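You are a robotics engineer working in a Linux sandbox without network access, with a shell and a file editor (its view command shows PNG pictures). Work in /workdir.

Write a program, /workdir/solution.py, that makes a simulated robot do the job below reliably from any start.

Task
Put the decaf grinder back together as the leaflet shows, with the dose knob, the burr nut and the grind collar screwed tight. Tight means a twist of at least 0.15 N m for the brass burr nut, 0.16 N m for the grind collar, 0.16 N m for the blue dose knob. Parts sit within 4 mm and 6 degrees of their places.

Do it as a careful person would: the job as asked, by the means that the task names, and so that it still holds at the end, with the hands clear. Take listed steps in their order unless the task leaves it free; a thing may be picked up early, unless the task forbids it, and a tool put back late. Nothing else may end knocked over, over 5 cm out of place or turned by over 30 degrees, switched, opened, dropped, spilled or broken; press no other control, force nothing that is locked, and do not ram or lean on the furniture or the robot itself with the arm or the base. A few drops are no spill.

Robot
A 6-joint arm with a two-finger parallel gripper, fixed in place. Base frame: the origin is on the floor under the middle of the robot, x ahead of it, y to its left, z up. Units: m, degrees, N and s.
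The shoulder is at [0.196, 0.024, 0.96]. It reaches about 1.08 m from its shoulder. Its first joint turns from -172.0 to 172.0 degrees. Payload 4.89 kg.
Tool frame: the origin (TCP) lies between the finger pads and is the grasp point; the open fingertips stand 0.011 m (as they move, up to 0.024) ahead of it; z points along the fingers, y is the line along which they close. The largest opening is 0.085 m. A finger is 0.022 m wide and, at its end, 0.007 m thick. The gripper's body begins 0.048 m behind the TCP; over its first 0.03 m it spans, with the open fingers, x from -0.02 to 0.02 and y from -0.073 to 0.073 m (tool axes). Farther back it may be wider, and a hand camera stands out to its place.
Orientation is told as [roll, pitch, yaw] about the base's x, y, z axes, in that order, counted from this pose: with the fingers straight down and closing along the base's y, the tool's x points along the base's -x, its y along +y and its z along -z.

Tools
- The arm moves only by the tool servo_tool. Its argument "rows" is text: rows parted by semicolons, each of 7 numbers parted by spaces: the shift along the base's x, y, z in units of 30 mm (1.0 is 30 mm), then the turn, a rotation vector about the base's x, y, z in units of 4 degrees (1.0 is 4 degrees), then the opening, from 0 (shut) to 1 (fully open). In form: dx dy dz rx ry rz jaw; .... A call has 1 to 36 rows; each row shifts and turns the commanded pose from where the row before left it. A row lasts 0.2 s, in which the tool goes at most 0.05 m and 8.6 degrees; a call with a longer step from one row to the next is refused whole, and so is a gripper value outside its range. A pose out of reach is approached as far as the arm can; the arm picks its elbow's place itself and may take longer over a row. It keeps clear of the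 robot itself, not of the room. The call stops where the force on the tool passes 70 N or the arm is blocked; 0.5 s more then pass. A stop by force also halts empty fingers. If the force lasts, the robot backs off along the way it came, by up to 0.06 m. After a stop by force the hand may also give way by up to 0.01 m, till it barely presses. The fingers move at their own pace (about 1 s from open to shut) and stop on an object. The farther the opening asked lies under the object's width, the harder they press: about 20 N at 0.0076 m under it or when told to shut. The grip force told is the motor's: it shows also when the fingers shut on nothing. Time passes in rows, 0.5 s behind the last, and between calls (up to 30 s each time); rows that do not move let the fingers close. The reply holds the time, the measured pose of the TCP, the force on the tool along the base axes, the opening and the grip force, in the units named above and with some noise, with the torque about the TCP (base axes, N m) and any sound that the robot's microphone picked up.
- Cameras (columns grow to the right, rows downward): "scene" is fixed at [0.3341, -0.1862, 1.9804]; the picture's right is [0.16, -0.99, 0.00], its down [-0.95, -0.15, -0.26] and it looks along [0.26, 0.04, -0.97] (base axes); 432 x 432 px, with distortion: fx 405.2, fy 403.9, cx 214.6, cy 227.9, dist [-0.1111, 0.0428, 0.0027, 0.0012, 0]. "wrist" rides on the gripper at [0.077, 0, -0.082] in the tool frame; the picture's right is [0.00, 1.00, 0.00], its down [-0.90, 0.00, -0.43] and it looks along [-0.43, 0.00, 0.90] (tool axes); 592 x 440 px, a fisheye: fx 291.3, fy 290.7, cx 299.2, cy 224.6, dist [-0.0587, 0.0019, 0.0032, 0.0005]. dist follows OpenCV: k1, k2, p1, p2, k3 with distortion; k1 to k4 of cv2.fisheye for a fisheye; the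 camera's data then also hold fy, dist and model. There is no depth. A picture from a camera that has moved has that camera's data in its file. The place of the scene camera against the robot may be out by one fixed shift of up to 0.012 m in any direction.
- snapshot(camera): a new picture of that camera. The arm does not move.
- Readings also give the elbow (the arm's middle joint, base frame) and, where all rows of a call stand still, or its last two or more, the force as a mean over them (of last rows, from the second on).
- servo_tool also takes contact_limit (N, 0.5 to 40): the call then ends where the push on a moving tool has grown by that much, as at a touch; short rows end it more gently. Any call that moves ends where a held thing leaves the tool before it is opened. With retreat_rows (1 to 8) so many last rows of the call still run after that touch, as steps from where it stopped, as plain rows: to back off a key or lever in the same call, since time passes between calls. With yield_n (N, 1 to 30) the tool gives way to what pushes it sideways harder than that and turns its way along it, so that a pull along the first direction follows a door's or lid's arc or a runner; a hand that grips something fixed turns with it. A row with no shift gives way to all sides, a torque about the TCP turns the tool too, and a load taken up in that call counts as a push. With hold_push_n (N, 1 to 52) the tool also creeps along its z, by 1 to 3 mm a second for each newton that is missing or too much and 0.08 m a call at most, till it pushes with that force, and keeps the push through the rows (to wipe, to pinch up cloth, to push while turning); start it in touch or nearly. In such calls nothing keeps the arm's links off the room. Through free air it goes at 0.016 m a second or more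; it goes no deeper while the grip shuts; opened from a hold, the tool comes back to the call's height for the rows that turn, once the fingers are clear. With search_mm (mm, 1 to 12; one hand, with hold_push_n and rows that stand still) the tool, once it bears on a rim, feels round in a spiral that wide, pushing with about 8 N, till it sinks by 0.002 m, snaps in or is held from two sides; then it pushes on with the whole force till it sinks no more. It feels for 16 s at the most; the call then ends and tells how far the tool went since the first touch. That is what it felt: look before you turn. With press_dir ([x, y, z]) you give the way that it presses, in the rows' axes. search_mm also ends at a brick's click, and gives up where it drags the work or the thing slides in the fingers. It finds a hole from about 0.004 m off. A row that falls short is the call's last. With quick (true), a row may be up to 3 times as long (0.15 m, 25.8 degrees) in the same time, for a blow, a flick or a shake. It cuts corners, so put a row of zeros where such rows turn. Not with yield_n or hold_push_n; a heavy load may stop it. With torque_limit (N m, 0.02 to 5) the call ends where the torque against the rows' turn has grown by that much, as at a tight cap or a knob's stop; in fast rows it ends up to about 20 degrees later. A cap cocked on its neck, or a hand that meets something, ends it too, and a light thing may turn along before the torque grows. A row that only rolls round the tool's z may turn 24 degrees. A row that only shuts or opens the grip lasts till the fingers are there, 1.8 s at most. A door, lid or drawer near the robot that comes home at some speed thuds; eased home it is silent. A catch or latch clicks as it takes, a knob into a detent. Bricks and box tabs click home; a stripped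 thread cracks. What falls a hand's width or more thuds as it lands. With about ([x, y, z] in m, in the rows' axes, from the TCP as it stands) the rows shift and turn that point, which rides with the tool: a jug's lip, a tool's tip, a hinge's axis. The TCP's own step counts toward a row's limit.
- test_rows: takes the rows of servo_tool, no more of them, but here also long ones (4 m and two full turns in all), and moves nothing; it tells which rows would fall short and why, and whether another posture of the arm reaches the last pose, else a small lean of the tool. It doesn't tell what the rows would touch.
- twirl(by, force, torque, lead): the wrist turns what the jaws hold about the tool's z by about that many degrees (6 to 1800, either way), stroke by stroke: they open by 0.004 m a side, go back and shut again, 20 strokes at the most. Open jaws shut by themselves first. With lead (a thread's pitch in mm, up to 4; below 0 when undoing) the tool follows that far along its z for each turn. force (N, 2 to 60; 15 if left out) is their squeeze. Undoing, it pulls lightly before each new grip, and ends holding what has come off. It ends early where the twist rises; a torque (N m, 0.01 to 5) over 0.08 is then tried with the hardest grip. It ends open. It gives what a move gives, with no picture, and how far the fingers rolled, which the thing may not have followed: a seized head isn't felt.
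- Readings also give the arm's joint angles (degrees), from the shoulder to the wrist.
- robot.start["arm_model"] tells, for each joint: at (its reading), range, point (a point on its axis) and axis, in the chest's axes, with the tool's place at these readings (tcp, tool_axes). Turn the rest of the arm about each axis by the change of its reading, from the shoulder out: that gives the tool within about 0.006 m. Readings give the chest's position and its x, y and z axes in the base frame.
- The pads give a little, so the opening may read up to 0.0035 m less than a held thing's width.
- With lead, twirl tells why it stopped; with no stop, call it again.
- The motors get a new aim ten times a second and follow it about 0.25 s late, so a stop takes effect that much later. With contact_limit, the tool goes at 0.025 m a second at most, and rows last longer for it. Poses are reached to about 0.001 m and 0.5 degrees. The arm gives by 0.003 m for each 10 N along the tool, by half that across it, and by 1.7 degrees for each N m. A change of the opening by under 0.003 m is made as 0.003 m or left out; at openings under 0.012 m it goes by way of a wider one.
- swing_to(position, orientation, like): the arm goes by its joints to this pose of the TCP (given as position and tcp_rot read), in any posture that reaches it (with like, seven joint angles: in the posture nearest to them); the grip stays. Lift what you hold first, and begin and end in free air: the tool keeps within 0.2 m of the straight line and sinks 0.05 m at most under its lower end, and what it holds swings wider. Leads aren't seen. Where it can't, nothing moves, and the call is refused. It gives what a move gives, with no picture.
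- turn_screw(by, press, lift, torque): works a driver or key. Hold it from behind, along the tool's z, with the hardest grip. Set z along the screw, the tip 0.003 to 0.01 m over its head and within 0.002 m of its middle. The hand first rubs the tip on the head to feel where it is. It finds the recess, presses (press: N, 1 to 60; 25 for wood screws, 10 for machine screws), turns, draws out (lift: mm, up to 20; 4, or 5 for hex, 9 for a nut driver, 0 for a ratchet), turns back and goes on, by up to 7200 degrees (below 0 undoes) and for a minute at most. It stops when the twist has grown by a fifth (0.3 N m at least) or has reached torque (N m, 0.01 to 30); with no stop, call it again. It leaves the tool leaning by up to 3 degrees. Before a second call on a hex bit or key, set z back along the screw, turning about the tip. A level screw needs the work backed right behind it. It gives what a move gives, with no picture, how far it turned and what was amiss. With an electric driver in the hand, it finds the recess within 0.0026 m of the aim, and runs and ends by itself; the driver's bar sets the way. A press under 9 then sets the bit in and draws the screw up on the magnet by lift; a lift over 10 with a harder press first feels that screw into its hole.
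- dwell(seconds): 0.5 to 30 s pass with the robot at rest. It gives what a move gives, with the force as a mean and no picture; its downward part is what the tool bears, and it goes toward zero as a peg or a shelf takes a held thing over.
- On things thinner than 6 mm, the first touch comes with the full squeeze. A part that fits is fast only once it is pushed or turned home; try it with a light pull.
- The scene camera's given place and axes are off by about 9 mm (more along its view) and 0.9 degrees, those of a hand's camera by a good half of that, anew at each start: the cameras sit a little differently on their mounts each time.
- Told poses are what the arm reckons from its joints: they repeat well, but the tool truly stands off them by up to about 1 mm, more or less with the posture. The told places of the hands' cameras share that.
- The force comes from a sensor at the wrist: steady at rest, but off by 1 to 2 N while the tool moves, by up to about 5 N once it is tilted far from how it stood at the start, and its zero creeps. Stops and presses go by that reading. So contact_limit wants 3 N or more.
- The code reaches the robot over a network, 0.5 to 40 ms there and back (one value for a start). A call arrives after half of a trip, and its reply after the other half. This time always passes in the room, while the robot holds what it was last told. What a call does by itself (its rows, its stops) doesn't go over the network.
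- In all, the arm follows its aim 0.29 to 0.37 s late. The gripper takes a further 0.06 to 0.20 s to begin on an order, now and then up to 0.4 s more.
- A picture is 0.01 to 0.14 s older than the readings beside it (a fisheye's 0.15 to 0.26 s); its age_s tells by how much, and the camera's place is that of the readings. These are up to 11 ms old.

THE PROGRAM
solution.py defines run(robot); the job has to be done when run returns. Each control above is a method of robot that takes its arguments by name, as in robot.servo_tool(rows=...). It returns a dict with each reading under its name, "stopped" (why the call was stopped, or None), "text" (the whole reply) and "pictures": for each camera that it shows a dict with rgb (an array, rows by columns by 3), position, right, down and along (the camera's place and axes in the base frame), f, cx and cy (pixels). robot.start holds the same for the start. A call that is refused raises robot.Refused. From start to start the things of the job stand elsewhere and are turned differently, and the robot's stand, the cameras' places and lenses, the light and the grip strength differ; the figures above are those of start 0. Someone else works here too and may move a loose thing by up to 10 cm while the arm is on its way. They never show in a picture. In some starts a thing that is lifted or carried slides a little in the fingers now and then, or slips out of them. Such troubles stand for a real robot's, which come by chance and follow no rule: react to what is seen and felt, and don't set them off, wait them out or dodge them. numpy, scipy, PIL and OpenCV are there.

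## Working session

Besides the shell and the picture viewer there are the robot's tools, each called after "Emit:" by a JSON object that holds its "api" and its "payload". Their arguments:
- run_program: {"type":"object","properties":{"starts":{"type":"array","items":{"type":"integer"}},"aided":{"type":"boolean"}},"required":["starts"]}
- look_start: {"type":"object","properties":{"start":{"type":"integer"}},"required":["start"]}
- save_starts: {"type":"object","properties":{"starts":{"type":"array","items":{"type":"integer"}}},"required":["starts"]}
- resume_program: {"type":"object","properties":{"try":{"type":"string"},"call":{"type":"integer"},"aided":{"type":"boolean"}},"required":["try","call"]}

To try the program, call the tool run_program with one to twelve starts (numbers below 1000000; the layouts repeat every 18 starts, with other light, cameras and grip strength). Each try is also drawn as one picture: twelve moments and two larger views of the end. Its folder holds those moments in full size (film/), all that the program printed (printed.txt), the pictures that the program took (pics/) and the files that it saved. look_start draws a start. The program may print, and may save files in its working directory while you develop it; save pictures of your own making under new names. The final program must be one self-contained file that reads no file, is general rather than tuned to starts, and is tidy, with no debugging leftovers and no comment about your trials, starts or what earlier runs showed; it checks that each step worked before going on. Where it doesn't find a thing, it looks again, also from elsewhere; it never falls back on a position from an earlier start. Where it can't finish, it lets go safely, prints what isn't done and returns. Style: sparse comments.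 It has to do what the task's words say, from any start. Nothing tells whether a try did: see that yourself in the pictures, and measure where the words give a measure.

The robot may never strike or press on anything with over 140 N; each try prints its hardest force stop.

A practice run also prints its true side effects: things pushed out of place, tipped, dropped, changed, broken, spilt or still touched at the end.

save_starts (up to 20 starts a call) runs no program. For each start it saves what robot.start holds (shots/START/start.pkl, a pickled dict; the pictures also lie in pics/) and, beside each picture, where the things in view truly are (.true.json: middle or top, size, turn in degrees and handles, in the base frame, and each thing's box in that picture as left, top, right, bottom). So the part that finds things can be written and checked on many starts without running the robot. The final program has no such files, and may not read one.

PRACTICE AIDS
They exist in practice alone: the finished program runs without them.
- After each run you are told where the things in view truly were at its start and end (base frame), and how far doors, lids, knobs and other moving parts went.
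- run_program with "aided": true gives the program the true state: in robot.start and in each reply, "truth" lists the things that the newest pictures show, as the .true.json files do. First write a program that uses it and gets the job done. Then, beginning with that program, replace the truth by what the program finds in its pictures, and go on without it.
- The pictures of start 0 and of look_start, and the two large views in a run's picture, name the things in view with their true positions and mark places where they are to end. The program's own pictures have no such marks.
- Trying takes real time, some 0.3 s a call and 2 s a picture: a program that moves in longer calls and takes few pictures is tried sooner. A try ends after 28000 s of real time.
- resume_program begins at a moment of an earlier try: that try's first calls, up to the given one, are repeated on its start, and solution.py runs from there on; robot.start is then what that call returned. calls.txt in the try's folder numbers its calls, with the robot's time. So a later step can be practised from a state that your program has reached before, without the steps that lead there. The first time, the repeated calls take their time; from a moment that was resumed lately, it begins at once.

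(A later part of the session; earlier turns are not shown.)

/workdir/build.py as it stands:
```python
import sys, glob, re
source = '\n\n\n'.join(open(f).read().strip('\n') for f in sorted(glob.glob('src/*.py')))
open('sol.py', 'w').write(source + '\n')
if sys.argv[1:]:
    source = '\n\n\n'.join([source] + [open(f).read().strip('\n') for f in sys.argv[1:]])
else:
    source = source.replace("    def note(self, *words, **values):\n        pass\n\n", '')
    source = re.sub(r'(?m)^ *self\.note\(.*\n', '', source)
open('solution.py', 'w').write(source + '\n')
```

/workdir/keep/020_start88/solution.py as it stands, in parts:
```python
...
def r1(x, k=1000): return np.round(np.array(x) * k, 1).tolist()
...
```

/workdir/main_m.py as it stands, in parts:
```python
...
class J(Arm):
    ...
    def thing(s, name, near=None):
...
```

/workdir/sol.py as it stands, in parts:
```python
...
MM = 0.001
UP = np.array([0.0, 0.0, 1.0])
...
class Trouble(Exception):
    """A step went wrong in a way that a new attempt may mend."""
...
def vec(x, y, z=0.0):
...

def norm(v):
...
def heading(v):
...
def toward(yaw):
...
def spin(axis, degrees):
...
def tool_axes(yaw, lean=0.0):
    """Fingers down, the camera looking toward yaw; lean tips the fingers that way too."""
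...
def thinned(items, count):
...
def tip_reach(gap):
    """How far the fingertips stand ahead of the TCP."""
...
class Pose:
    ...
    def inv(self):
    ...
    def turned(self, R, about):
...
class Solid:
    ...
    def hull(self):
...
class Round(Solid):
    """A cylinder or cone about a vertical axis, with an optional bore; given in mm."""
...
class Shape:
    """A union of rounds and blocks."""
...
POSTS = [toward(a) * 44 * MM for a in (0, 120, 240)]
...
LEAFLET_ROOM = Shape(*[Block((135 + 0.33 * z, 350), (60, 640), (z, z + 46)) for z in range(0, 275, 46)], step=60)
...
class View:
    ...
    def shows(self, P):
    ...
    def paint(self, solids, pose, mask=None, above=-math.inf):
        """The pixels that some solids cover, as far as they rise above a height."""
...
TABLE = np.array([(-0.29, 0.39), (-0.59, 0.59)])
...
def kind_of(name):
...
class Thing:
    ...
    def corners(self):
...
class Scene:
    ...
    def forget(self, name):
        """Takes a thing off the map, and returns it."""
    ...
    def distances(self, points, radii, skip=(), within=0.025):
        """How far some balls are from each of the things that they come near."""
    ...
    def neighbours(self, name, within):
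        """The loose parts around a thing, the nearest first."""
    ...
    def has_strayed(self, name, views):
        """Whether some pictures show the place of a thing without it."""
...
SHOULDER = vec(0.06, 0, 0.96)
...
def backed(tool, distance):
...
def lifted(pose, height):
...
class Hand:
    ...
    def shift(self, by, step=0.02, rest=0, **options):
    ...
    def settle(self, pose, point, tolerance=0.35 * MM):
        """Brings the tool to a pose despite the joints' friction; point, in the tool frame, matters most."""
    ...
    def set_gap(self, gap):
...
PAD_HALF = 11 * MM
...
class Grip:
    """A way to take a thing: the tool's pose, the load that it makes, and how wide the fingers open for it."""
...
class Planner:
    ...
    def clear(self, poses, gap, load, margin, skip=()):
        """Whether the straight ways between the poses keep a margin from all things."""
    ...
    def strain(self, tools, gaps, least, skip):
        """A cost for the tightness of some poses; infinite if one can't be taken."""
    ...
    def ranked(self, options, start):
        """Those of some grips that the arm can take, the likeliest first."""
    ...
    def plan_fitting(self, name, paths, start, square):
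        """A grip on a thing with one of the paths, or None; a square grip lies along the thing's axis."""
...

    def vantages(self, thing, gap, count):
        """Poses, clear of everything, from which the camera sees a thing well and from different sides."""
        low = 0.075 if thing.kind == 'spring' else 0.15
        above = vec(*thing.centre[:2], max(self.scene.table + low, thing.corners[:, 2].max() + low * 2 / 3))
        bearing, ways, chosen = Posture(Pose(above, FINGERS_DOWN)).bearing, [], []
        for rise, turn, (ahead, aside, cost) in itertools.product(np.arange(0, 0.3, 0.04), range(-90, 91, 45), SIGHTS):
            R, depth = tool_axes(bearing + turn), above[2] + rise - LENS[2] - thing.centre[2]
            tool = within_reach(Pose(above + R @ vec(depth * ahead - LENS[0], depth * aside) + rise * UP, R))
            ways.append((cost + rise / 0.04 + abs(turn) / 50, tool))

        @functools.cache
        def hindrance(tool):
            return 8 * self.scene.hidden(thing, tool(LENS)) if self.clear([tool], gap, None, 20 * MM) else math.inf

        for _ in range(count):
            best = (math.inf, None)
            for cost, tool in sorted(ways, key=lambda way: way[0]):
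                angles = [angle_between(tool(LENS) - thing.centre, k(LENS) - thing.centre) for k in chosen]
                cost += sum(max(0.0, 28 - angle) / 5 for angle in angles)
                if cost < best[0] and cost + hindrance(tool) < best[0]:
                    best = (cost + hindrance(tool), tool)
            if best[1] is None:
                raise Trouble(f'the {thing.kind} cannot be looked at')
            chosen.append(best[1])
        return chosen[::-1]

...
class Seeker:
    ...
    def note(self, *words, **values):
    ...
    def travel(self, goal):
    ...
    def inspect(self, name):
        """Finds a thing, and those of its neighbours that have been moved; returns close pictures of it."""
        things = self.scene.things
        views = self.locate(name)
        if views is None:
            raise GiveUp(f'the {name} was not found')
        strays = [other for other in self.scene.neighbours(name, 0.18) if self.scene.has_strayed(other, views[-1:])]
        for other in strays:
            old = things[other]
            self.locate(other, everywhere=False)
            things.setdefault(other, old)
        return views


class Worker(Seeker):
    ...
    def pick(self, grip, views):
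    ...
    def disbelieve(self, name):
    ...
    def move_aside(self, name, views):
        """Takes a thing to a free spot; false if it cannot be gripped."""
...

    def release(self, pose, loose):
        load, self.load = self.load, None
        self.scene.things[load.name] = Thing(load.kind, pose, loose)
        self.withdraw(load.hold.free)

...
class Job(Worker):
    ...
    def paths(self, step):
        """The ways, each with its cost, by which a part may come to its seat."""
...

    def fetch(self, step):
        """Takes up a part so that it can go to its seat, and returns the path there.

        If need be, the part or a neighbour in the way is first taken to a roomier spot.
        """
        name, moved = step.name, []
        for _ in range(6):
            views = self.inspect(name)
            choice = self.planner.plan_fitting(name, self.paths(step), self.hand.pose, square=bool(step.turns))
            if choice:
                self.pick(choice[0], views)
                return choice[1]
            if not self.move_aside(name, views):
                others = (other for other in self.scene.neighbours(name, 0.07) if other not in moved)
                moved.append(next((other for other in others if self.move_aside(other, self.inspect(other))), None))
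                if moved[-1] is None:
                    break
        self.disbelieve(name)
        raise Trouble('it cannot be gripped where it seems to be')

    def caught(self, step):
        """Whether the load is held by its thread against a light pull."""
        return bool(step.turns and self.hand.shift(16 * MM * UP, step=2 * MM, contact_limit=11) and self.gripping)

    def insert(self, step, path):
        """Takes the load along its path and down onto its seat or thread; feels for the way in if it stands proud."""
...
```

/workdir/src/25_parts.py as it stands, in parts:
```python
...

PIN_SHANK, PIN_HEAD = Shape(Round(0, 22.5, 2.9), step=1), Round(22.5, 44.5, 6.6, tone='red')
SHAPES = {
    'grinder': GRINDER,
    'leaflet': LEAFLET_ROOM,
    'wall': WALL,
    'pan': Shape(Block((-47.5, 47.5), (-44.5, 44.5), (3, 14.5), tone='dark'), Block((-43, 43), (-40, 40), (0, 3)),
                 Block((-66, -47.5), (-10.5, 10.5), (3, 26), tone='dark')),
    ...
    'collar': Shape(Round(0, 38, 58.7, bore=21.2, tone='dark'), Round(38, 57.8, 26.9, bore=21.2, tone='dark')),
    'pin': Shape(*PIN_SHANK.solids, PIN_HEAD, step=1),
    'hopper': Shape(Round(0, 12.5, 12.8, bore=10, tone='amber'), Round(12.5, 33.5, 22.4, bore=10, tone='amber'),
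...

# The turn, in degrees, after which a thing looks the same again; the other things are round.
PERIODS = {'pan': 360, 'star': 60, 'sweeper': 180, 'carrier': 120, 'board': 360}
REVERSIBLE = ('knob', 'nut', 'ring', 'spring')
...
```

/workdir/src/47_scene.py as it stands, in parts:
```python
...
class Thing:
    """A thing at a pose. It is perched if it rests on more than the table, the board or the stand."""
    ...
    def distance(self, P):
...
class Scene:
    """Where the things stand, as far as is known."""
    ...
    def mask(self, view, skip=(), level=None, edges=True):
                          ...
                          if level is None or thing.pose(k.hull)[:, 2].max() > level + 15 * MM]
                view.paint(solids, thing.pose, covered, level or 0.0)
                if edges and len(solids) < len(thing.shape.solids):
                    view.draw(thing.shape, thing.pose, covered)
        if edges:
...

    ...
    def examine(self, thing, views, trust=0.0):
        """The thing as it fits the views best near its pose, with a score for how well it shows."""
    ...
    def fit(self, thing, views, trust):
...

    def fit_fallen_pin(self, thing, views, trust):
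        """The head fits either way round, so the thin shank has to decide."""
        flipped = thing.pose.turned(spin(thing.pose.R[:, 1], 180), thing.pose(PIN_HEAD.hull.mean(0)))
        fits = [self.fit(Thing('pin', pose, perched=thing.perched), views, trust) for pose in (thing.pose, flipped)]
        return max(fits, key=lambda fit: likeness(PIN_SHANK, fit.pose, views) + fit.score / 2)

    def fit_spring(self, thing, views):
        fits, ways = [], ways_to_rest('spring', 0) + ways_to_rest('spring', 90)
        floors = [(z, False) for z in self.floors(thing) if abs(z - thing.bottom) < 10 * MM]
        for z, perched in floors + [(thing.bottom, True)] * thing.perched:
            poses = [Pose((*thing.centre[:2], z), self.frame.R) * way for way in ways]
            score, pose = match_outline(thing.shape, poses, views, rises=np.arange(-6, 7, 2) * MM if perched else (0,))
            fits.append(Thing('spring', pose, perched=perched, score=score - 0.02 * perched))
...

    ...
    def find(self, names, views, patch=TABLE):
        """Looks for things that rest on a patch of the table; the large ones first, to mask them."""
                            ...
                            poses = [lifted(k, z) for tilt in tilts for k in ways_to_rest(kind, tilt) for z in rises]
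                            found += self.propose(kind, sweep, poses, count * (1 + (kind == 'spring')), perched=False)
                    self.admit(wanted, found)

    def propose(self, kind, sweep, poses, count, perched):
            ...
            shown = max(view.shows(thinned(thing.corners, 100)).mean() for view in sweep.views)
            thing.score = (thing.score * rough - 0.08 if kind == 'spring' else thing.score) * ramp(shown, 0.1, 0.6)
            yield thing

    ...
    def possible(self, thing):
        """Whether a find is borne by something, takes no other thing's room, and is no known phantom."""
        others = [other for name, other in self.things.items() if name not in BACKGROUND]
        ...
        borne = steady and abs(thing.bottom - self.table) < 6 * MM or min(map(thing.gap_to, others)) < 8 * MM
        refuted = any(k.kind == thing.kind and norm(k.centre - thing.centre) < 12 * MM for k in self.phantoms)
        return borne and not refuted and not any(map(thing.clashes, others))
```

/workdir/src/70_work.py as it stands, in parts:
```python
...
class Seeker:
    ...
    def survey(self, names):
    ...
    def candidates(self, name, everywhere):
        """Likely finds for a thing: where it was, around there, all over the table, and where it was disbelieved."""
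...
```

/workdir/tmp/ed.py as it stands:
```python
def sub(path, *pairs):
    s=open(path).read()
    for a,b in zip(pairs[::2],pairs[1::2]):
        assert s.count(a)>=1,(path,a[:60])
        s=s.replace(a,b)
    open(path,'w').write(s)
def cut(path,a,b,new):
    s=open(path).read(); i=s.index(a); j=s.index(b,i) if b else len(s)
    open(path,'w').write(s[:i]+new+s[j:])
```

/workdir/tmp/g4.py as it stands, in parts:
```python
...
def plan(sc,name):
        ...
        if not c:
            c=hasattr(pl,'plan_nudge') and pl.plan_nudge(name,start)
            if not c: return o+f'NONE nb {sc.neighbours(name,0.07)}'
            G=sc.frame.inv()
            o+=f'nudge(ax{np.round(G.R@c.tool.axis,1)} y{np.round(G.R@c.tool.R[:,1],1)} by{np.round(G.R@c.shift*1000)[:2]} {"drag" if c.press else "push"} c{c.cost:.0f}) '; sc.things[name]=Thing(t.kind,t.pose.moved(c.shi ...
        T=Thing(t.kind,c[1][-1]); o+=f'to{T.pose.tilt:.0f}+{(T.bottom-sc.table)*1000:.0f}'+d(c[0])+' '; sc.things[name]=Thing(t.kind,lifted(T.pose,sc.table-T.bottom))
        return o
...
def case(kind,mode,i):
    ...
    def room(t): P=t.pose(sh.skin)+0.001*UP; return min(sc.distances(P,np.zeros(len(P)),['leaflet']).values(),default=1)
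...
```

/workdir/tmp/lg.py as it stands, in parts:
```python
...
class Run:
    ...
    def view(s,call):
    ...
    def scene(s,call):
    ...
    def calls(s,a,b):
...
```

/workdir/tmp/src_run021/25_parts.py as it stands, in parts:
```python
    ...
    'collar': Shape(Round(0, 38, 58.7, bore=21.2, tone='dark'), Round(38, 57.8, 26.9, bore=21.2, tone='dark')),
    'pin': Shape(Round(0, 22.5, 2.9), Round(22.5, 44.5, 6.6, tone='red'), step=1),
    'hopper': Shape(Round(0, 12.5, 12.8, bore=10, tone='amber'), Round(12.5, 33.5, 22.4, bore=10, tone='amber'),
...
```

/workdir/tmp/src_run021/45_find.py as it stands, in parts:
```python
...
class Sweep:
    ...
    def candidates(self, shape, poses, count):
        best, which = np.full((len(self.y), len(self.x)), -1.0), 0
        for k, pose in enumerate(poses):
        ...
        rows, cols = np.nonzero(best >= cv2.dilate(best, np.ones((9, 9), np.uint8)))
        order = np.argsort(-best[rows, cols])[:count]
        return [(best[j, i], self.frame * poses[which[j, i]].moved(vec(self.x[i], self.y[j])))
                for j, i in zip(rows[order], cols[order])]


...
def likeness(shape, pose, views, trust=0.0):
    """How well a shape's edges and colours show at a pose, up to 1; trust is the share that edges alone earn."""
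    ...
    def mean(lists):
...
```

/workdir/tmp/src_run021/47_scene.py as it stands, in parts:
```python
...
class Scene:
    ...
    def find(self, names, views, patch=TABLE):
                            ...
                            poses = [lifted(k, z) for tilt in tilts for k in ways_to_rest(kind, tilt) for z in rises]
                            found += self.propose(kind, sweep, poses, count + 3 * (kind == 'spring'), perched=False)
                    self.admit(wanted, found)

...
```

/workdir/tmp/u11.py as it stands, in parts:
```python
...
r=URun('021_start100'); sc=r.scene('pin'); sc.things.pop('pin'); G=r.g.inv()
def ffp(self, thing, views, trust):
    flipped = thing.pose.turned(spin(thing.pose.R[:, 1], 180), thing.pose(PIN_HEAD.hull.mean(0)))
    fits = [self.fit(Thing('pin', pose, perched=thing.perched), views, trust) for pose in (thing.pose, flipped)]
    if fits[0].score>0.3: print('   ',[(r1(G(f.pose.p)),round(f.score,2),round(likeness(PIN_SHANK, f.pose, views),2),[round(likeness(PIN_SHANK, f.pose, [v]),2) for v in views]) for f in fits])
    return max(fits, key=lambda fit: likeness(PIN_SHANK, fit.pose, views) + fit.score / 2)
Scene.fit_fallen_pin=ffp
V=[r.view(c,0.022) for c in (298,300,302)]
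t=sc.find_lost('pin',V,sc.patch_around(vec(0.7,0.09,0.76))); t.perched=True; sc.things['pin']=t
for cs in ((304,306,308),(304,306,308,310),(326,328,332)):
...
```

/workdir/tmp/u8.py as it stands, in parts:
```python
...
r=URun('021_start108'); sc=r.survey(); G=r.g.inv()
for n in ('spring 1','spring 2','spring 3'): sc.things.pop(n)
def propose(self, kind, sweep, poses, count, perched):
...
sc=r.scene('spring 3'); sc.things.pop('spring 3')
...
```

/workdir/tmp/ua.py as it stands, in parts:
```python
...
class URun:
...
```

View /workdir/tmp/a.png

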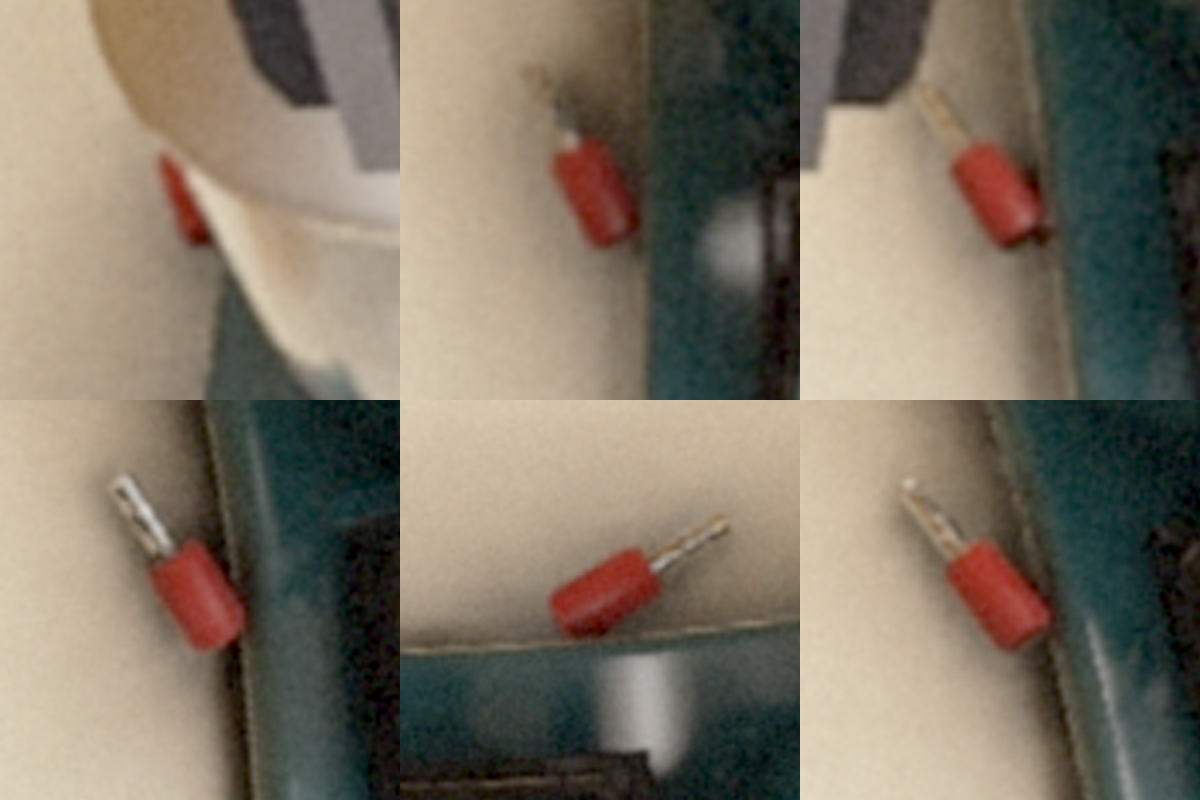

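```bash
cd /workdir && cat > tmp/e5.py <<'E'
from ed import *
S,W,J,F,G='src/47_scene.py','src/70_work.py','src/80_job.py','src/45_find.py','src/58_grip.py'
sub('src/25_parts.py',"PIN_SHANK, PIN_HEAD = Shape(Round(0, 22.5, 2.9), step=1), Round(22.5, 44.5, 6.6, tone='red')\nSHAPES = {","SHAPES = {",
"Shape(*PIN_SHANK.solids, PIN_HEAD, step=1)","Shape(Round(0, 22.5, 2.9), Round(22.5, 44.5, 6.6, tone='red'), step=1)",
"\n# The turn, in degrees","PIN_TIP, PIN_HEAD = Shape(Round(0, 15, 2.9), step=1), 33.5 * MM * UP\n\n# The turn, in degrees")
sub(S,"PIN_HEAD.hull.mean(0)","PIN_HEAD","PIN_SHANK","PIN_TIP","so the thin shank has to decide","so the thin tip has to decide")
sub('tmp/u11.py',"PIN_HEAD.hull.mean(0)","PIN_HEAD","PIN_SHANK","PIN_TIP")
E
PYTHONDONTWRITEBYTECODE=1 python3 tmp/e5.py; python3 build.py; python3 tmp/u11.py; tail -12 src/25_parts.py
```

```text
    [([-41.8, 101.2, 6.5], 0.5, 0.08, [0.09, 0.07, 0.0]), ([-102.1, 70.9, 6.5], 0.57, 0.13, [0.1, 0.15, -0.0])]
    [([-101.0, 69.6, 6.6], 0.57, 0.06, [0.03, 0.09, 0.0]), ([-41.8, 101.3, 6.5], 0.49, 0.08, [0.09, 0.07, 0.0])]
(304, 306, 308)
    [([-101.5, 71.1, 6.8], 0.44, 0.12, [0.04, 0.14, 0.15]), ([-41.9, 101.4, 6.8], 0.47, 0.15, [0.05, 0.2, 0.15])]
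[-41.9, 101.4, 6.8] 0.4658236055197763
(304, 306, 308, 310)
    [([-101.7, 71.3, 7.1], 0.46, 0.13, [0.04, 0.15, 0.16, 0.0]), ([-42.0, 101.5, 7.1], 0.5, 0.22, [0.06, 0.2, 0.16, 0.39])]
[-42.0, 101.5, 7.1] 0.5032560165042074
(326, 328, 332)
    [([-103.4, 74.0, 0.3], 0.35, 0.15, [0.23, 0.14, 0.03]), ([-41.6, 99.9, 6.5], 0.39, 0.12, [0.05, 0.2, 0.08])]
[-103.4, 74.0, 0.3] 0.34639634396177343
    'board': Shape(Block((-85, 85), (-30, 30), (0, 8), tone='wood'), Round(8, 22, 10, at=(60, 0), tone='wood'),
                   *[Round(8, 16, 1.7, at=(x, 0)) for x in (-60, -20, 20)], step=3),
    'stand': Shape(Round(0, 5, 45, tone='wood'), Round(5, 13, 19, bore=14, tone='wood'), step=3),
}
PIN_TIP, PIN_HEAD = Shape(Round(0, 15, 2.9), step=1), 33.5 * MM * UP

# The turn, in degrees, after which a thing looks the same again; the other things are round.
PERIODS = {'pan': 360, 'star': 60, 'sweeper': 180, 'carrier': 120, 'board': 360}
REVERSIBLE = ('knob', 'nut', 'ring', 'spring')
# The tilts, about its y, at which a thing can lie on its side.
TILTS = {'hopper': (60.5,), 'spring': (90,), 'pin': (90,), 'knob': (90,), 'nut': (90,), 'ring': (90,),
         'sweeper': (90,), 'guard': (90, 108.5)}
```

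```bash
cd /workdir && cat > tmp/e5.py <<'E'
from ed import *
S,W,J,F,G='src/47_scene.py','src/70_work.py','src/80_job.py','src/45_find.py','src/58_grip.py'
sub('src/25_parts.py',"PIN_TIP, PIN_HEAD = Shape(Round(0, 15, 2.9), step=1)","PIN_SHANK, PIN_HEAD = Shape(SHAPES['pin'].solids[0], step=1)")
cut(S,"    def fit_fallen_pin","    def fit_spring",'''    def fit_fallen_pin(self, thing, views, trust):
        """The head fits either way round, so the way counts in which the thin shank shows and has room."""
        def merit(fit):
            shank = Thing('pin', fit.pose).pose(PIN_SHANK.skin)
            overlap = max(0.0, -self.things['grinder'].distance(shank).min())
            return likeness(PIN_SHANK, fit.pose, views) + fit.score / 2 - 100 * overlap

        flipped = thing.pose.turned(spin(thing.pose.R[:, 1], 180), thing.pose(PIN_HEAD))
        return max((self.fit(Thing('pin', pose, perched=thing.perched), views, trust)
                    for pose in (thing.pose, flipped)), key=merit)

'''.replace("Thing('pin', fit.pose).pose(PIN_SHANK.skin)","fit.pose(PIN_SHANK.skin)"))
cut('tmp/u11.py',"def ffp","V=[r.view","")
sub('tmp/u11.py',"t.perched=True;","print(r1(G(t.pose.p)),t.score); t.perched=True;")
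sub(S,'''                view.paint(solids, thing.pose, covered, level or 0.0)
''','''                view.paint(solids, thing.pose, covered, level or 0.0)
''')
E
PYTHONDONTWRITEBYTECODE=1 python3 tmp/e5.py; python3 build.py; python3 tmp/u11.py; time python3 tmp/u8.py
```

```text
[-41.8, 101.2, 6.5] 0.49757445551795065
(304, 306, 308)
[-41.9, 101.5, 6.8] 0.466945729883869
(304, 306, 308, 310)
[-41.9, 101.4, 7.1] 0.5010888936795591
(326, 328, 332)
[-41.6, 100.0, 6.5] 0.3904032038922414
   [905.5, 88.6, 744.4] 90 rough 0.69 match 0.42 shown 1.00 -> 0.21 False True
   [904.6, 190.2, 746.8] 0 rough 0.69 match 0.37 shown 1.00 -> 0.17 False True
   [886.5, 139.0, 746.8] 0 rough 0.67 match 0.43 shown 1.00 -> 0.21 False True
   [497.5, -156.5, 746.8] 0 rough 0.66 match 0.95 shown 1.00 -> 0.55 False True
   [955.3, 144.4, 744.4] 90 rough 0.64 match 0.36 shown 1.00 -> 0.15 False True

   [905.5, 88.6, 744.4] 90 rough 0.69 match 0.42 shown 1.00 -> 0.21 False True
   [904.6, 190.2, 746.8] 0 rough 0.69 match 0.37 shown 1.00 -> 0.17 False True
   [886.5, 139.0, 746.8] 0 rough 0.67 match 0.43 shown 1.00 -> 0.21 False True
   [955.3, 144.4, 744.4] 90 rough 0.64 match 0.36 shown 1.00 -> 0.15 False True
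   [876.7, 266.4, 744.4] 90 rough 0.61 match 0.49 shown 1.00 -> 0.22 False True
   [904.8, 108.2, 744.4] 90 rough 0.61 match 0.41 shown 1.00 -> 0.17 False True
   [875.0, 189.3, 744.4] 90 rough 0.61 match 0.49 shown 1.00 -> 0.22 False True
   [515.0, 294.2, 746.8] 0 rough 0.55 match 0.94 shown 1.00 -> 0.44 False True
   [870.8, 237.6, 746.8] 0 rough 0.55 match 0.46 shown 1.00 -> 0.17 False True
   [878.1, 338.7, 744.4] 90 rough 0.54 match 0.45 shown 1.00 -> 0.16 False True
   [576.4, 85.9, 744.4] 90 rough 0.54 match 0.84 shown 1.00 -> 0.37 False True

---- later
   [886.3, 129.8, 744.4] 90 rough 0.77 match 0.49 shown 1.00 -> 0.30 False True
   [885.9, 130.6, 744.4] 90 rough 0.76 match 0.49 shown 1.00 -> 0.29 False True
   [893.8, 182.2, 744.4] 90 rough 0.75 match 0.50 shown 1.00 -> 0.30 False True
   [901.2, 47.0, 744.4] 90 rough 0.72 match 0.55 shown 1.00 -> 0.32 False True
   [873.4, 339.8, 744.4] 90 rough 0.71 match 0.44 shown 1.00 -> 0.24 False True
   [926.6, 312.1, 746.8] 0 rough 0.70 match 0.35 shown 1.00 -> 0.16 False True

   [886.3, 129.8, 744.4] 90 rough 0.77 match 0.49 shown 1.00 -> 0.30 False True
   [885.9, 130.6, 744.4] 90 rough 0.76 match 0.49 shown 1.00 -> 0.29 False True
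   [893.8, 182.2, 744.4] 90 rough 0.75 match 0.50 shown 1.00 -> 0.30 False True
   [901.2, 47.0, 744.4] 90 rough 0.72 match 0.55 shown 1.00 -> 0.32 False True
   [873.4, 339.8, 744.4] 90 rough 0.71 match 0.44 shown 1.00 -> 0.24 False True
   [926.6, 312.1, 746.8] 0 rough 0.70 match 0.35 shown 1.00 -> 0.16 False True
   [894.0, 77.7, 744.4] 90 rough 0.69 match 0.39 shown 1.00 -> 0.19 False True
   [876.9, 264.7, 744.4] 90 rough 0.68 match 0.37 shown 1.00 -> 0.17 False True
   [870.2, 267.1, 744.4] 90 rough 0.68 match 0.50 shown 1.00 -> 0.26 False True
   [927.1, 234.7, 744.4] 90 rough 0.67 match 0.37 shown 1.00 -> 0.17 False True
   [949.4, 46.8, 744.4] 90 rough 0.62 match 0.37 shown 1.00 -> 0.15 False True
   [870.8, 239.0, 744.4] 90 rough 0.62 match 0.52 shown 1.00 -> 0.24 False True

   [813.8, 93.2, 750.4] 90 rough 0.79 match 0.61 shown 1.00 -> 0.40 True True
   [886.2, 130.2, 744.4] 90 rough 0.75 match 0.49 shown 1.00 -> 0.29 True True
   [893.9, 182.4, 744.4] 90 rough 0.74 match 0.50 shown 1.00 -> 0.29 True True
   [802.1, 13.5, 746.8] 0 rough 0.72 match 0.81 shown 1.00 -> 0.51 True False
   [746.2, 69.4, 750.4] 90 rough 0.70 match 0.67 shown 1.00 -> 0.39 True True



   [813.8, 95.8, 766.4] 90 rough 0.84 match 0.66 shown 1.00 -> 0.47 True True
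   [777.2, 68.2, 774.4] 90 rough 0.70 match 0.47 shown 1.00 -> 0.25 True True

   [778.1, 74.5, 794.4] 90 rough 0.70 match 0.49 shown 1.00 -> 0.27 True True
   [802.6, 71.2, 794.4] 90 rough 0.68 match 0.45 shown 1.00 -> 0.23 True True

   [813.7, 95.6, 764.4] 90 rough 0.82 match 0.66 shown 1.00 -> 0.46 True True

   [748.7, 74.4, 768.4] 90 rough 0.79 match 0.80 shown 1.00 -> 0.55 True True

   [801.9, 19.1, 764.8] 0 rough 0.73 match 0.73 shown 1.00 -> 0.45 True True

---- whole
   [890.7, 138.3, 744.4] 90 rough 0.72 match 0.39 shown 1.00 -> 0.20 False True
   [897.4, 189.2, 746.8] 0 rough 0.67 match 0.34 shown 1.00 -> 0.15 False True
   [875.3, 269.0, 744.4] 90 rough 0.66 match 0.51 shown 1.00 -> 0.25 False True
   [905.2, 82.6, 744.4] 90 rough 0.65 match 0.37 shown 1.00 -> 0.16 False True
   [874.1, 189.3, 744.4] 90 rough 0.64 match 0.47 shown 1.00 -> 0.22 False True
   [1028.5, 47.2, 744.4] 90 rough 0.61 match 0.41 shown 1.00 -> 0.17 False True

   [890.7, 138.3, 744.4] 90 rough 0.72 match 0.39 shown 1.00 -> 0.20 False True
   [897.4, 189.2, 746.8] 0 rough 0.67 match 0.34 shown 1.00 -> 0.15 False True
   [875.3, 269.0, 744.4] 90 rough 0.66 match 0.51 shown 1.00 -> 0.25 False True
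   [905.2, 82.6, 744.4] 90 rough 0.65 match 0.37 shown 1.00 -> 0.16 False True
   [874.1, 189.3, 744.4] 90 rough 0.64 match 0.47 shown 1.00 -> 0.22 False True
   [1028.5, 47.2, 744.4] 90 rough 0.61 match 0.41 shown 1.00 -> 0.17 False True
   [576.4, 86.2, 744.4] 90 rough 0.60 match 0.87 shown 1.00 -> 0.44 False True
   [965.7, 263.3, 744.4] 90 rough 0.59 match 0.41 shown 1.00 -> 0.16 False True
   [870.0, 339.8, 746.8] 0 rough 0.56 match 0.45 shown 1.00 -> 0.17 False True
   [956.5, 215.0, 746.8] 0 rough 0.55 match 0.42 shown 1.00 -> 0.15 False True
   [870.2, 238.1, 746.8] 0 rough 0.55 match 0.47 shown 1.00 -> 0.18 False True

real	0m6.986s
user	0m7.192s
sys	0m0.281s
```

```bash
cd /workdir && cat > tmp/e5.py <<'E'
from ed import *
S,W,J,F,G='src/47_scene.py','src/70_work.py','src/80_job.py','src/45_find.py','src/58_grip.py'
sub(S,"count * (1 + (kind == 'spring')), perched=False)","count + 3 * (kind == 'spring'), perched=False)",
'''        refuted = any(k.kind == thing.kind and norm(k.centre - thing.centre) < 12 * MM for k in self.phantoms)
''','''        lookalikes = [k.centre for k in self.phantoms if k.kind == thing.kind]
        if thing.kind == 'spring' and 'carrier' in self.things:
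            lookalikes += [self.things['carrier'].pose(ear + 22 * MM * UP) for ear in POSTS]
        refuted = any(norm(p - thing.centre) < 12 * MM for p in lookalikes)
''',"and is no known phantom.","and is no known lookalike.")
sub(F,'''        best, which = np.full((len(self.y)''','''        """The best fits, and the best of those that cannot be the leaflet's print."""
        best, which = np.full((len(self.y)''',
'''        order = np.argsort(-best[rows, cols])[:count]
''','''        order = np.argsort(-best[rows, cols])
        bare = LEAFLET_ROOM.distance(np.c_[self.x[cols], self.y[rows], 0 * rows]) > 1 * MM
        order = np.union1d(order[:count], order[bare[order]][:count])
''')
E
PYTHONDONTWRITEBYTECODE=1 python3 tmp/e5.py; python3 build.py
cat > tmp/u12.py <<'E'
from ua import *
import time
rec=[]
def propose(self, kind, sweep, poses, count, perched):
    for rough, pose in sweep.candidates(SHAPES[kind], poses, count):
        thing = self.examine(Thing(kind, pose, perched=perched), sweep.views)
        shown = max(view.shows(thinned(thing.corners, 100)).mean() for view in sweep.views); m=thing.score
        thing.score = 0
        if self.possible(thing) and shown>0.3: rec.append((round(m,2),round(float(rough),2),round(thing.pose.tilt)))
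        yield thing
for d in sorted(glob.glob('keep/*'))[int(sys.argv[1])::2]:
    n=d.split('/')[1]
    try: r=URun(n); sc=r.survey()
    except Exception as e: print(n,'fail',repr(e)[:80]); continue
    for k in ('spring 1','spring 2','spring 3'): sc.things.pop(k,None)
    V=[r.view(c) for c in r.calls[1:13]]
    old=Scene.propose; Scene.propose=propose; rec.clear(); sc.find(['spring 1'],V); Scene.propose=old
    print(n,sorted(set(rec),reverse=True)[:6],flush=True)
E
(python3 tmp/u12.py 0 > tmp/o0.txt & python3 tmp/u12.py 1 > tmp/o1.txt; wait); cat tmp/o0.txt tmp/o1.txt
```

```text
020_start88 [(0.96, 0.84, 0), (0.96, 0.82, 0), (0.8, 0.87, 90), (0.57, 0.34, 90), (0.5, 0.62, 90), (0.49, 0.64, 90)]
020_start90 [(0.96, 0.75, 0), (0.91, 0.65, 0), (0.84, 0.59, 90), (0.73, 0.4, 90), (0.72, 0.26, 0), (0.54, 0.25, 0)]
020_start92 [(0.97, 0.79, 0), (0.96, 0.73, 0), (0.9, 0.79, 0), (0.64, 0.45, 90), (0.58, 0.34, 90), (0.53, 0.6, 90)]
020_start94 [(0.94, 0.74, 0), (0.92, 0.73, 0), (0.88, 0.61, 0), (0.62, 0.39, 90), (0.52, 0.64, 90), (0.48, 0.54, 0)]
020_start96 [(0.94, 0.57, 0), (0.94, 0.5, 0), (0.93, 0.62, 0), (0.66, 0.35, 90), (0.64, 0.29, 90), (0.54, 0.26, 0)]
020_start98 [(0.97, 0.73, 0), (0.96, 0.72, 0), (0.92, 0.74, 90), (0.73, 0.39, 90), (0.6, 0.61, 90), (0.54, 0.35, 90)]
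021_start100 [(0.97, 0.73, 0), (0.96, 0.77, 0), (0.95, 0.65, 0), (0.72, 0.48, 90), (0.55, 0.33, 90), (0.53, 0.65, 90)]
021_start102 [(0.98, 0.82, 0), (0.97, 0.81, 0), (0.97, 0.77, 0), (0.63, 0.46, 90), (0.63, 0.42, 90), (0.58, 0.47, 90)]
021_start104 [(0.97, 0.87, 0), (0.96, 0.84, 0), (0.95, 0.85, 0), (0.82, 0.45, 90), (0.62, 0.59, 90), (0.6, 0.4, 90)]
021_start106 [(0.97, 0.7, 0), (0.96, 0.74, 0), (0.86, 0.83, 0), (0.55, 0.29, 90), (0.53, 0.59, 90), (0.52, 0.61, 90)]
021_start108 [(0.95, 0.66, 0), (0.94, 0.55, 0), (0.84, 0.54, 90), (0.75, 0.39, 90), (0.56, 0.3, 0), (0.5, 0.28, 0)]
020_start89 [(0.96, 0.71, 0), (0.96, 0.7, 0), (0.94, 0.74, 0), (0.75, 0.49, 90), (0.52, 0.59, 90), (0.49, 0.59, 90)]
020_start91 [(0.98, 0.85, 0), (0.97, 0.85, 0), (0.97, 0.84, 0), (0.71, 0.53, 90), (0.59, 0.39, 90), (0.56, 0.34, 0)]
020_start93 [(0.96, 0.75, 0), (0.96, 0.72, 0), (0.93, 0.8, 90), (0.78, 0.43, 90), (0.55, 0.58, 90), (0.52, 0.31, 90)]
020_start95 [(0.97, 0.79, 0), (0.97, 0.75, 0), (0.94, 0.81, 0), (0.76, 0.28, 90), (0.66, 0.44, 0), (0.61, 0.29, 90)]
020_start97 [(0.96, 0.65, 0), (0.94, 0.65, 0), (0.89, 0.7, 0), (0.72, 0.24, 0), (0.62, 0.39, 90), (0.55, 0.24, 0)]
020_start99 [(0.95, 0.86, 0), (0.95, 0.85, 90), (0.95, 0.81, 0), (0.69, 0.37, 90), (0.56, 0.38, 90), (0.55, 0.63, 90)]
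021_start101 [(0.97, 0.75, 0), (0.96, 0.68, 0), (0.95, 0.68, 0), (0.69, 0.32, 90), (0.64, 0.45, 0), (0.49, 0.28, 90)]
021_start103 [(0.98, 0.85, 0), (0.97, 0.85, 0), (0.97, 0.82, 0), (0.67, 0.5, 0), (0.6, 0.45, 90), (0.59, 0.45, 90)]
021_start105 [(0.96, 0.74, 0), (0.95, 0.77, 0), (0.94, 0.65, 0), (0.69, 0.4, 90), (0.65, 0.41, 90), (0.51, 0.31, 90)]
021_start107 [(0.95, 0.54, 0), (0.94, 0.6, 0), (0.93, 0.54, 0), (0.61, 0.41, 90), (0.53, 0.56, 90), (0.52, 0.57, 90)]
021_start109 [(0.97, 0.82, 0), (0.97, 0.8, 0), (0.7, 0.52, 90), (0.61, 0.35, 90), (0.58, 0.41, 90), (0.55, 0.38, 90)]
```

```bash
cd /workdir && python3 - <<'E'
import sys; sys.path.insert(0,'tmp')
from ed import *
sub('src/47_scene.py',"thing.score * rough - 0.08","thing.score * rough - 0.04")
E
python3 build.py; (timeout 560 python3 tmp/g4.py pin,knob,guard,star edge,plate 8 > tmp/o0.txt & timeout 560 python3 tmp/g4.py spring,nut,sweeper,burr edge,plate 8 > tmp/o1.txt; wait); cat tmp/o0.txt tmp/o1.txt | grep -c .; cat tmp/o0.txt tmp/o1.txt | grep -v "direct\|to[0-9]" | cut -c1-110
```

```text
128
0 pin plate [ 39 -63  25] 90 55 NONE nb ['hopper'] 12s
2 pin plate [-95  40  39] 90 -9 NONE nb [] 14s
6 pin plate [-78 -30  39] 90 131 NONE nb [] 13s
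2 knob edge [ 41 -87  12] 90 45 NONE nb ['hopper'] 12s
7 knob edge [ 47 -92   6] 0 0 NONE nb ['hopper'] 6s
5 knob plate [-93  32  39] 0 0 NONE nb [] 8s
7 knob plate [-129  -38   39] 0 0 NONE nb [] 8s
2 guard plate [-102   68   33] 108 -35 NONE nb [] 29s
7 guard plate [73 56 33] 108 -163 NONE nb [] 7s
1 spring edge [-69  83   6] 90 -6 NONE nb ['carrier'] 8s
3 spring edge [-4 80  8] 0 0 NONE nb ['pin'] 11s
6 spring edge [ 57 -83   6] 90 13 NONE nb [] 7s
4 spring plate [ 39 -53  24] 90 -105 NONE nb [] 7s
6 spring plate [-60  33  24] 90 -81 NONE nb [] 9s
7 spring plate [-83  41  38] 90 81 NONE nb [] 10s
2 nut edge [-30  84   6] 0 0 NONE nb ['carrier'] 8s
3 nut edge [ 53 -86  10] 90 -26 NONE nb ['hopper'] 12s
6 nut plate [-160   31   39] 0 0 NONE nb [] 7s
2 sweeper edge [18 84 11] 90 -103 NONE nb ['pin', 'spring 2'] 5s
1 sweeper plate [-61  35  29] 90 -1 NONE nb ['burr'] 5s
2 sweeper plate [-144  -31   40] 0 0 NONE nb [] 17s
3 sweeper plate [-78  31  40] 0 0 NONE nb ['carrier'] 16s
4 sweeper plate [33 70 29] 90 44 NONE nb ['burr'] 4s
5 sweeper plate [-152   33   40] 0 0 NONE nb [] 17s
3 burr plate [ 51 -72  31] 0 0 NONE nb ['hopper'] 9s
```

```bash
cd /workdir && cat > tmp/e5.py <<'E'
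from ed import *
S,W,J,F,G,P='src/47_scene.py','src/70_work.py','src/80_job.py','src/45_find.py','src/58_grip.py','src/60_plan.py'
open(G,'a').write('''

def touches(thing):
    """The ways in which an edge of the shut fingertips can bear on a thing from above."""
    around = thing.pose(thing.shape.skin) - thing.centre
    for yaw, lean, share in itertools.product(range(0, 360, 15), (30, -30, 45, -45, 60, -60), (0, 0.4, 0.7, -0.4, -0.7)):
        x, y, z = (around @ spin(UP, yaw)).T
        x, z, slope = x[abs(y) < 7 * MM], z[abs(y) < 7 * MM], math.tan(math.radians(abs(lean)))
        beyond = x - share * x.max()
        edge = thing.centre + share * x.max() * toward(yaw) + (z - np.maximum(beyond * slope, -beyond / slope)).max() * UP
        R = tool_axes(yaw + 180 * (lean < 0), lean)
        tool = Pose(edge - R @ vec(-math.copysign(PAD_HALF, lean), 0, tip_reach(0)), R)
        yield Grip(tool, None, 0.0, abs(lean) / 8 + 8 * abs(share - 0.3))
''')
sub(P,'''    def vantages(self''','''    def crowding(self, name, pose):
        """How hemmed in a thing would be at a pose, or how far out of reach; and its gap to the nearest other."""
        thing = Thing(kind_of(name), pose)
        P = pose(thinned(thing.shape.skin, 400))
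        gaps = self.scene.distances(P, np.zeros(len(P)), [name, 'leaflet']).values()
        overhead = self.scene.distances(thing.centre + [10 * MM * UP, 40 * MM * UP], np.zeros(2), [name], 0.08)
        far = max(0.0, norm((thing.centre - SHOULDER)[:2]) - 0.75)
        return (sum((0.08 - d) ** 2 for d in overhead.values()) * 10 + far) / MM, min(gaps, default=1)

    def plan_rake(self, name, start):
        """A touch on a low thing with the shift that draws it into the open, or None."""
        thing, pulls, best = self.scene.things[name], [], (math.inf, None)
        before, gap = self.crowding(name, thing.pose)
        for length, yaw in itertools.product((0.025, 0.05), range(0, 360, 15)):
            way = [self.crowding(name, thing.pose.moved(d * toward(yaw))) for d in np.linspace(5 * MM, length, 6)]
            end = self.scene.frame.inv()(thing.centre + length * toward(yaw))[:2]
            safe = np.minimum(end - TABLE[:, 0], TABLE[:, 1] - end).min() > 0.03
            if safe and way[-1][0] < before - 5 and min(k[1] for k in way) > min(gap, 2 * MM) - 1 * MM:
                pulls.append((way[-1][0] / 2, length * toward(yaw)))
        if thing.corners[:, 2].max() > self.scene.table + 0.06 or thing.bottom > self.scene.table + 0.023:
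            return None
        for touch in self.ranked(touches(thing), start)[:600 * bool(pulls)]:
            tools = [touch.tool] + [backed(lifted(touch.tool, 8 * MM), d) for d in (0, 0.03, 0.06)]
            cost = touch.cost + self.strain(tools, [0] * 4, 2 * MM, [name])
            for extra, pull in sorted(pulls, key=lambda pair: pair[0])[:8]:
                if cost + extra < best[0]:
                    extra += self.strain([touch.tool.moved(t * pull) for t in (0.3, 0.6, 1)], [0] * 3, 2 * MM, [name])
                    best = min(best, (cost + extra, (touch, pull)), key=lambda pair: pair[0])
        return best[1]

    def vantages(self''')
sub(W,'''    def release(self, pose''','''    def rake(self, name):
        """Draws a thing into the open under the fingertips; false if they cannot get at it."""
        hand, choice = self.hand, name in self.scene.things and self.planner.plan_rake(name, self.hand.pose)
        if choice:
            touch, pull = choice
            hand.set_gap(0)
            self.travel(lifted(touch.tool, 8 * MM))
            hand.settle(lifted(touch.tool, 8 * MM), vec(0, 0, 0.02), tolerance=0.7 * MM)
            felt = hand.shift(-14 * MM * UP, step=2 * MM, contact_limit=3)
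            if felt and hand.pose.p[2] < touch.tool.p[2] + 3 * MM:
                hand.shift(-2 * MM * UP, rest=1)
                hand.shift(pull, step=4 * MM, contact_limit=12)
            hand.shift(10 * MM * UP, rest=2)
            self.note('raked', name, felt=felt, pose=touch.tool)
            self.planner.fumbled.append(touch)
            self.scene.forget(name) if felt else self.disbelieve(name)
        return bool(choice)

    def release(self, pose''',
'''        strays = [other for other in self.scene.neighbours(name, 0.18) if self.scene.has_strayed(other, views[-1:])]
        for other in strays:
            old = things[other]
''','''        nearby = self.scene.neighbours(name, 0.18)
        for other, old in [(other, things[other]) for other in nearby if self.scene.has_strayed(other, views[-1:])]:
''')
cut(J,"    def fetch(self","    def caught",'''    def make_room(self, name, views, moved):
        """Brings a part, or a neighbour that was not moved yet, to a roomier spot; false if none can be."""
        if self.move_aside(name, views):
            return True
        for other in self.scene.neighbours(name, 0.07):
            if other not in moved and self.move_aside(other, self.inspect(other)):
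                moved.append(other)
                return True
        return self.rake(name)

    def fetch(self, step):
        """Takes up a part so that it can go to its seat, and returns the path there."""
        name, moved = step.name, []
        for _ in range(8):
            views = self.inspect(name)
            choice = self.planner.plan_fitting(name, self.paths(step), self.hand.pose, square=bool(step.turns))
            if choice:
                self.pick(choice[0], views)
                return choice[1]
            if not self.make_room(name, views, moved):
                self.disbelieve(name)
                break
        raise Trouble('it cannot be gripped where it seems to be')

''')
sub('tmp/g4.py',"hasattr(pl,'plan_nudge') and pl.plan_nudge(name,start)","pl.plan_rake(name,start)",
"            G=sc.frame.inv()\n            o+=","            G=sc.frame.inv(); c,c.shift,c.press=*c,1\n            o+=")
E
PYTHONDONTWRITEBYTECODE=1 python3 tmp/e5.py; python3 build.py
cat > tmp/g5.py <<'E'
from g4 import *
C='pin plate 0,knob edge 2,knob edge 7,guard plate 2,guard plate 7,spring edge 1,spring edge 3,spring edge 6,spring plate 4,spring plate 6,nut edge 2,nut edge 3,sweeper edge 2,sweeper plate 1,sweeper plate 4,burr plate 3'
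for c in C.split(',')[int(sys.argv[1])::2]:
    kind,mode,i=c.split(); sc,name,t,run=case(kind,mode,int(i)); t0=time.time()
    for n in sc.neighbours(name,0.07): sc.things.pop(n)
    try: r=plan(sc,name)
    except Trouble as e: r=str(e)
    G=sc.frame.inv()
    print(i,kind,mode,np.round(G(t.centre)*1000).astype(int),round(t.pose.tilt),round(heading(G.R@t.pose.axis)),r,f'{time.time()-t0:.0f}s',flush=True)
E
python3 - <<'E'
from sol import *
for lean in (45,-45):
    R=tool_axes(180*(lean<0),lean); print(R[:,2].round(2), (R@vec(-math.copysign(PAD_HALF, lean),0,0)).round(4))
E
(python3 tmp/g5.py 0 > tmp/o0.txt & python3 tmp/g5.py 1 > tmp/o1.txt; wait); cat tmp/o0.txt tmp/o1.txt | cut -c1-260
```

```text
[ 0.71  0.   -0.71] [0.0078 0.     0.0078]
[ 0.71 -0.   -0.71] [ 0.0078 -0.      0.0078]
0 pin plate [ 39 -63  25] 90 55 to90+0(l45 s0 w39 c47+4)  11s
7 knob edge [ 47 -92   6] 0 0 to0+0(l15 s0 w25 c6+3)  2s
7 guard plate [73 56 33] 108 -163 NONE nb [] 7s
3 spring edge [-4 80  8] 0 0 direct(l60 s0 w11 c23+6) 4s
4 spring plate [ 39 -53  24] 90 -105 nudge(ax[ 0.   0.5 -0.9] y[-1.  0.  0.] by[-35. -35.] drag c15) direct(l60 s0 w11 c19+5) 8s
2 nut edge [-30  84   6] 0 0 to0+0(l52 s0 w20 c17+5)  5s
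2 sweeper edge [18 84 11] 90 -103 nudge(ax[ 0.4 -0.4 -0.9] y[0.7 0.7 0. ] by[ 0. 50.] drag c5) to90+0(l21 s15 w22 c28+1)  12s
4 sweeper plate [33 70 29] 90 44 nudge(ax[-0.  -0.5 -0.9] y[ 1. -0.  0.] by[-43.  25.] drag c7) to90+0(l15 s15 w22 c29+7)  9s
2 knob edge [ 41 -87  12] 90 45 to90+0(l33 s15 w25 c18+8)  10s
2 guard plate [-102   68   33] 108 -35 NONE nb [] 24s
1 spring edge [-69  83   6] 90 -6 to90+0(l15 s0 w17 c45+6)  6s
6 spring edge [ 57 -83   6] 90 13 NONE nb [] 7s
6 spring plate [-60  33  24] 90 -81 nudge(ax[-0.  -0.5 -0.9] y[ 1. -0.  0.] by[ 0. 50.] drag c14) direct(l60 s0 w11 c20+6) 11s
3 nut edge [ 53 -86  10] 90 -26 to90+0(l15 s0 w19 c45+3)  9s
1 sweeper plate [-61  35  29] 90 -1 nudge(ax[ 0.  -0.5 -0.9] y[1. 0. 0.] by[25. 43.] drag c11) to90+0(l30 s0 w16 c48+6)  10s
3 burr plate [ 51 -72  31] 0 0 direct(l22 s0 w22 c13+2) 4s
```

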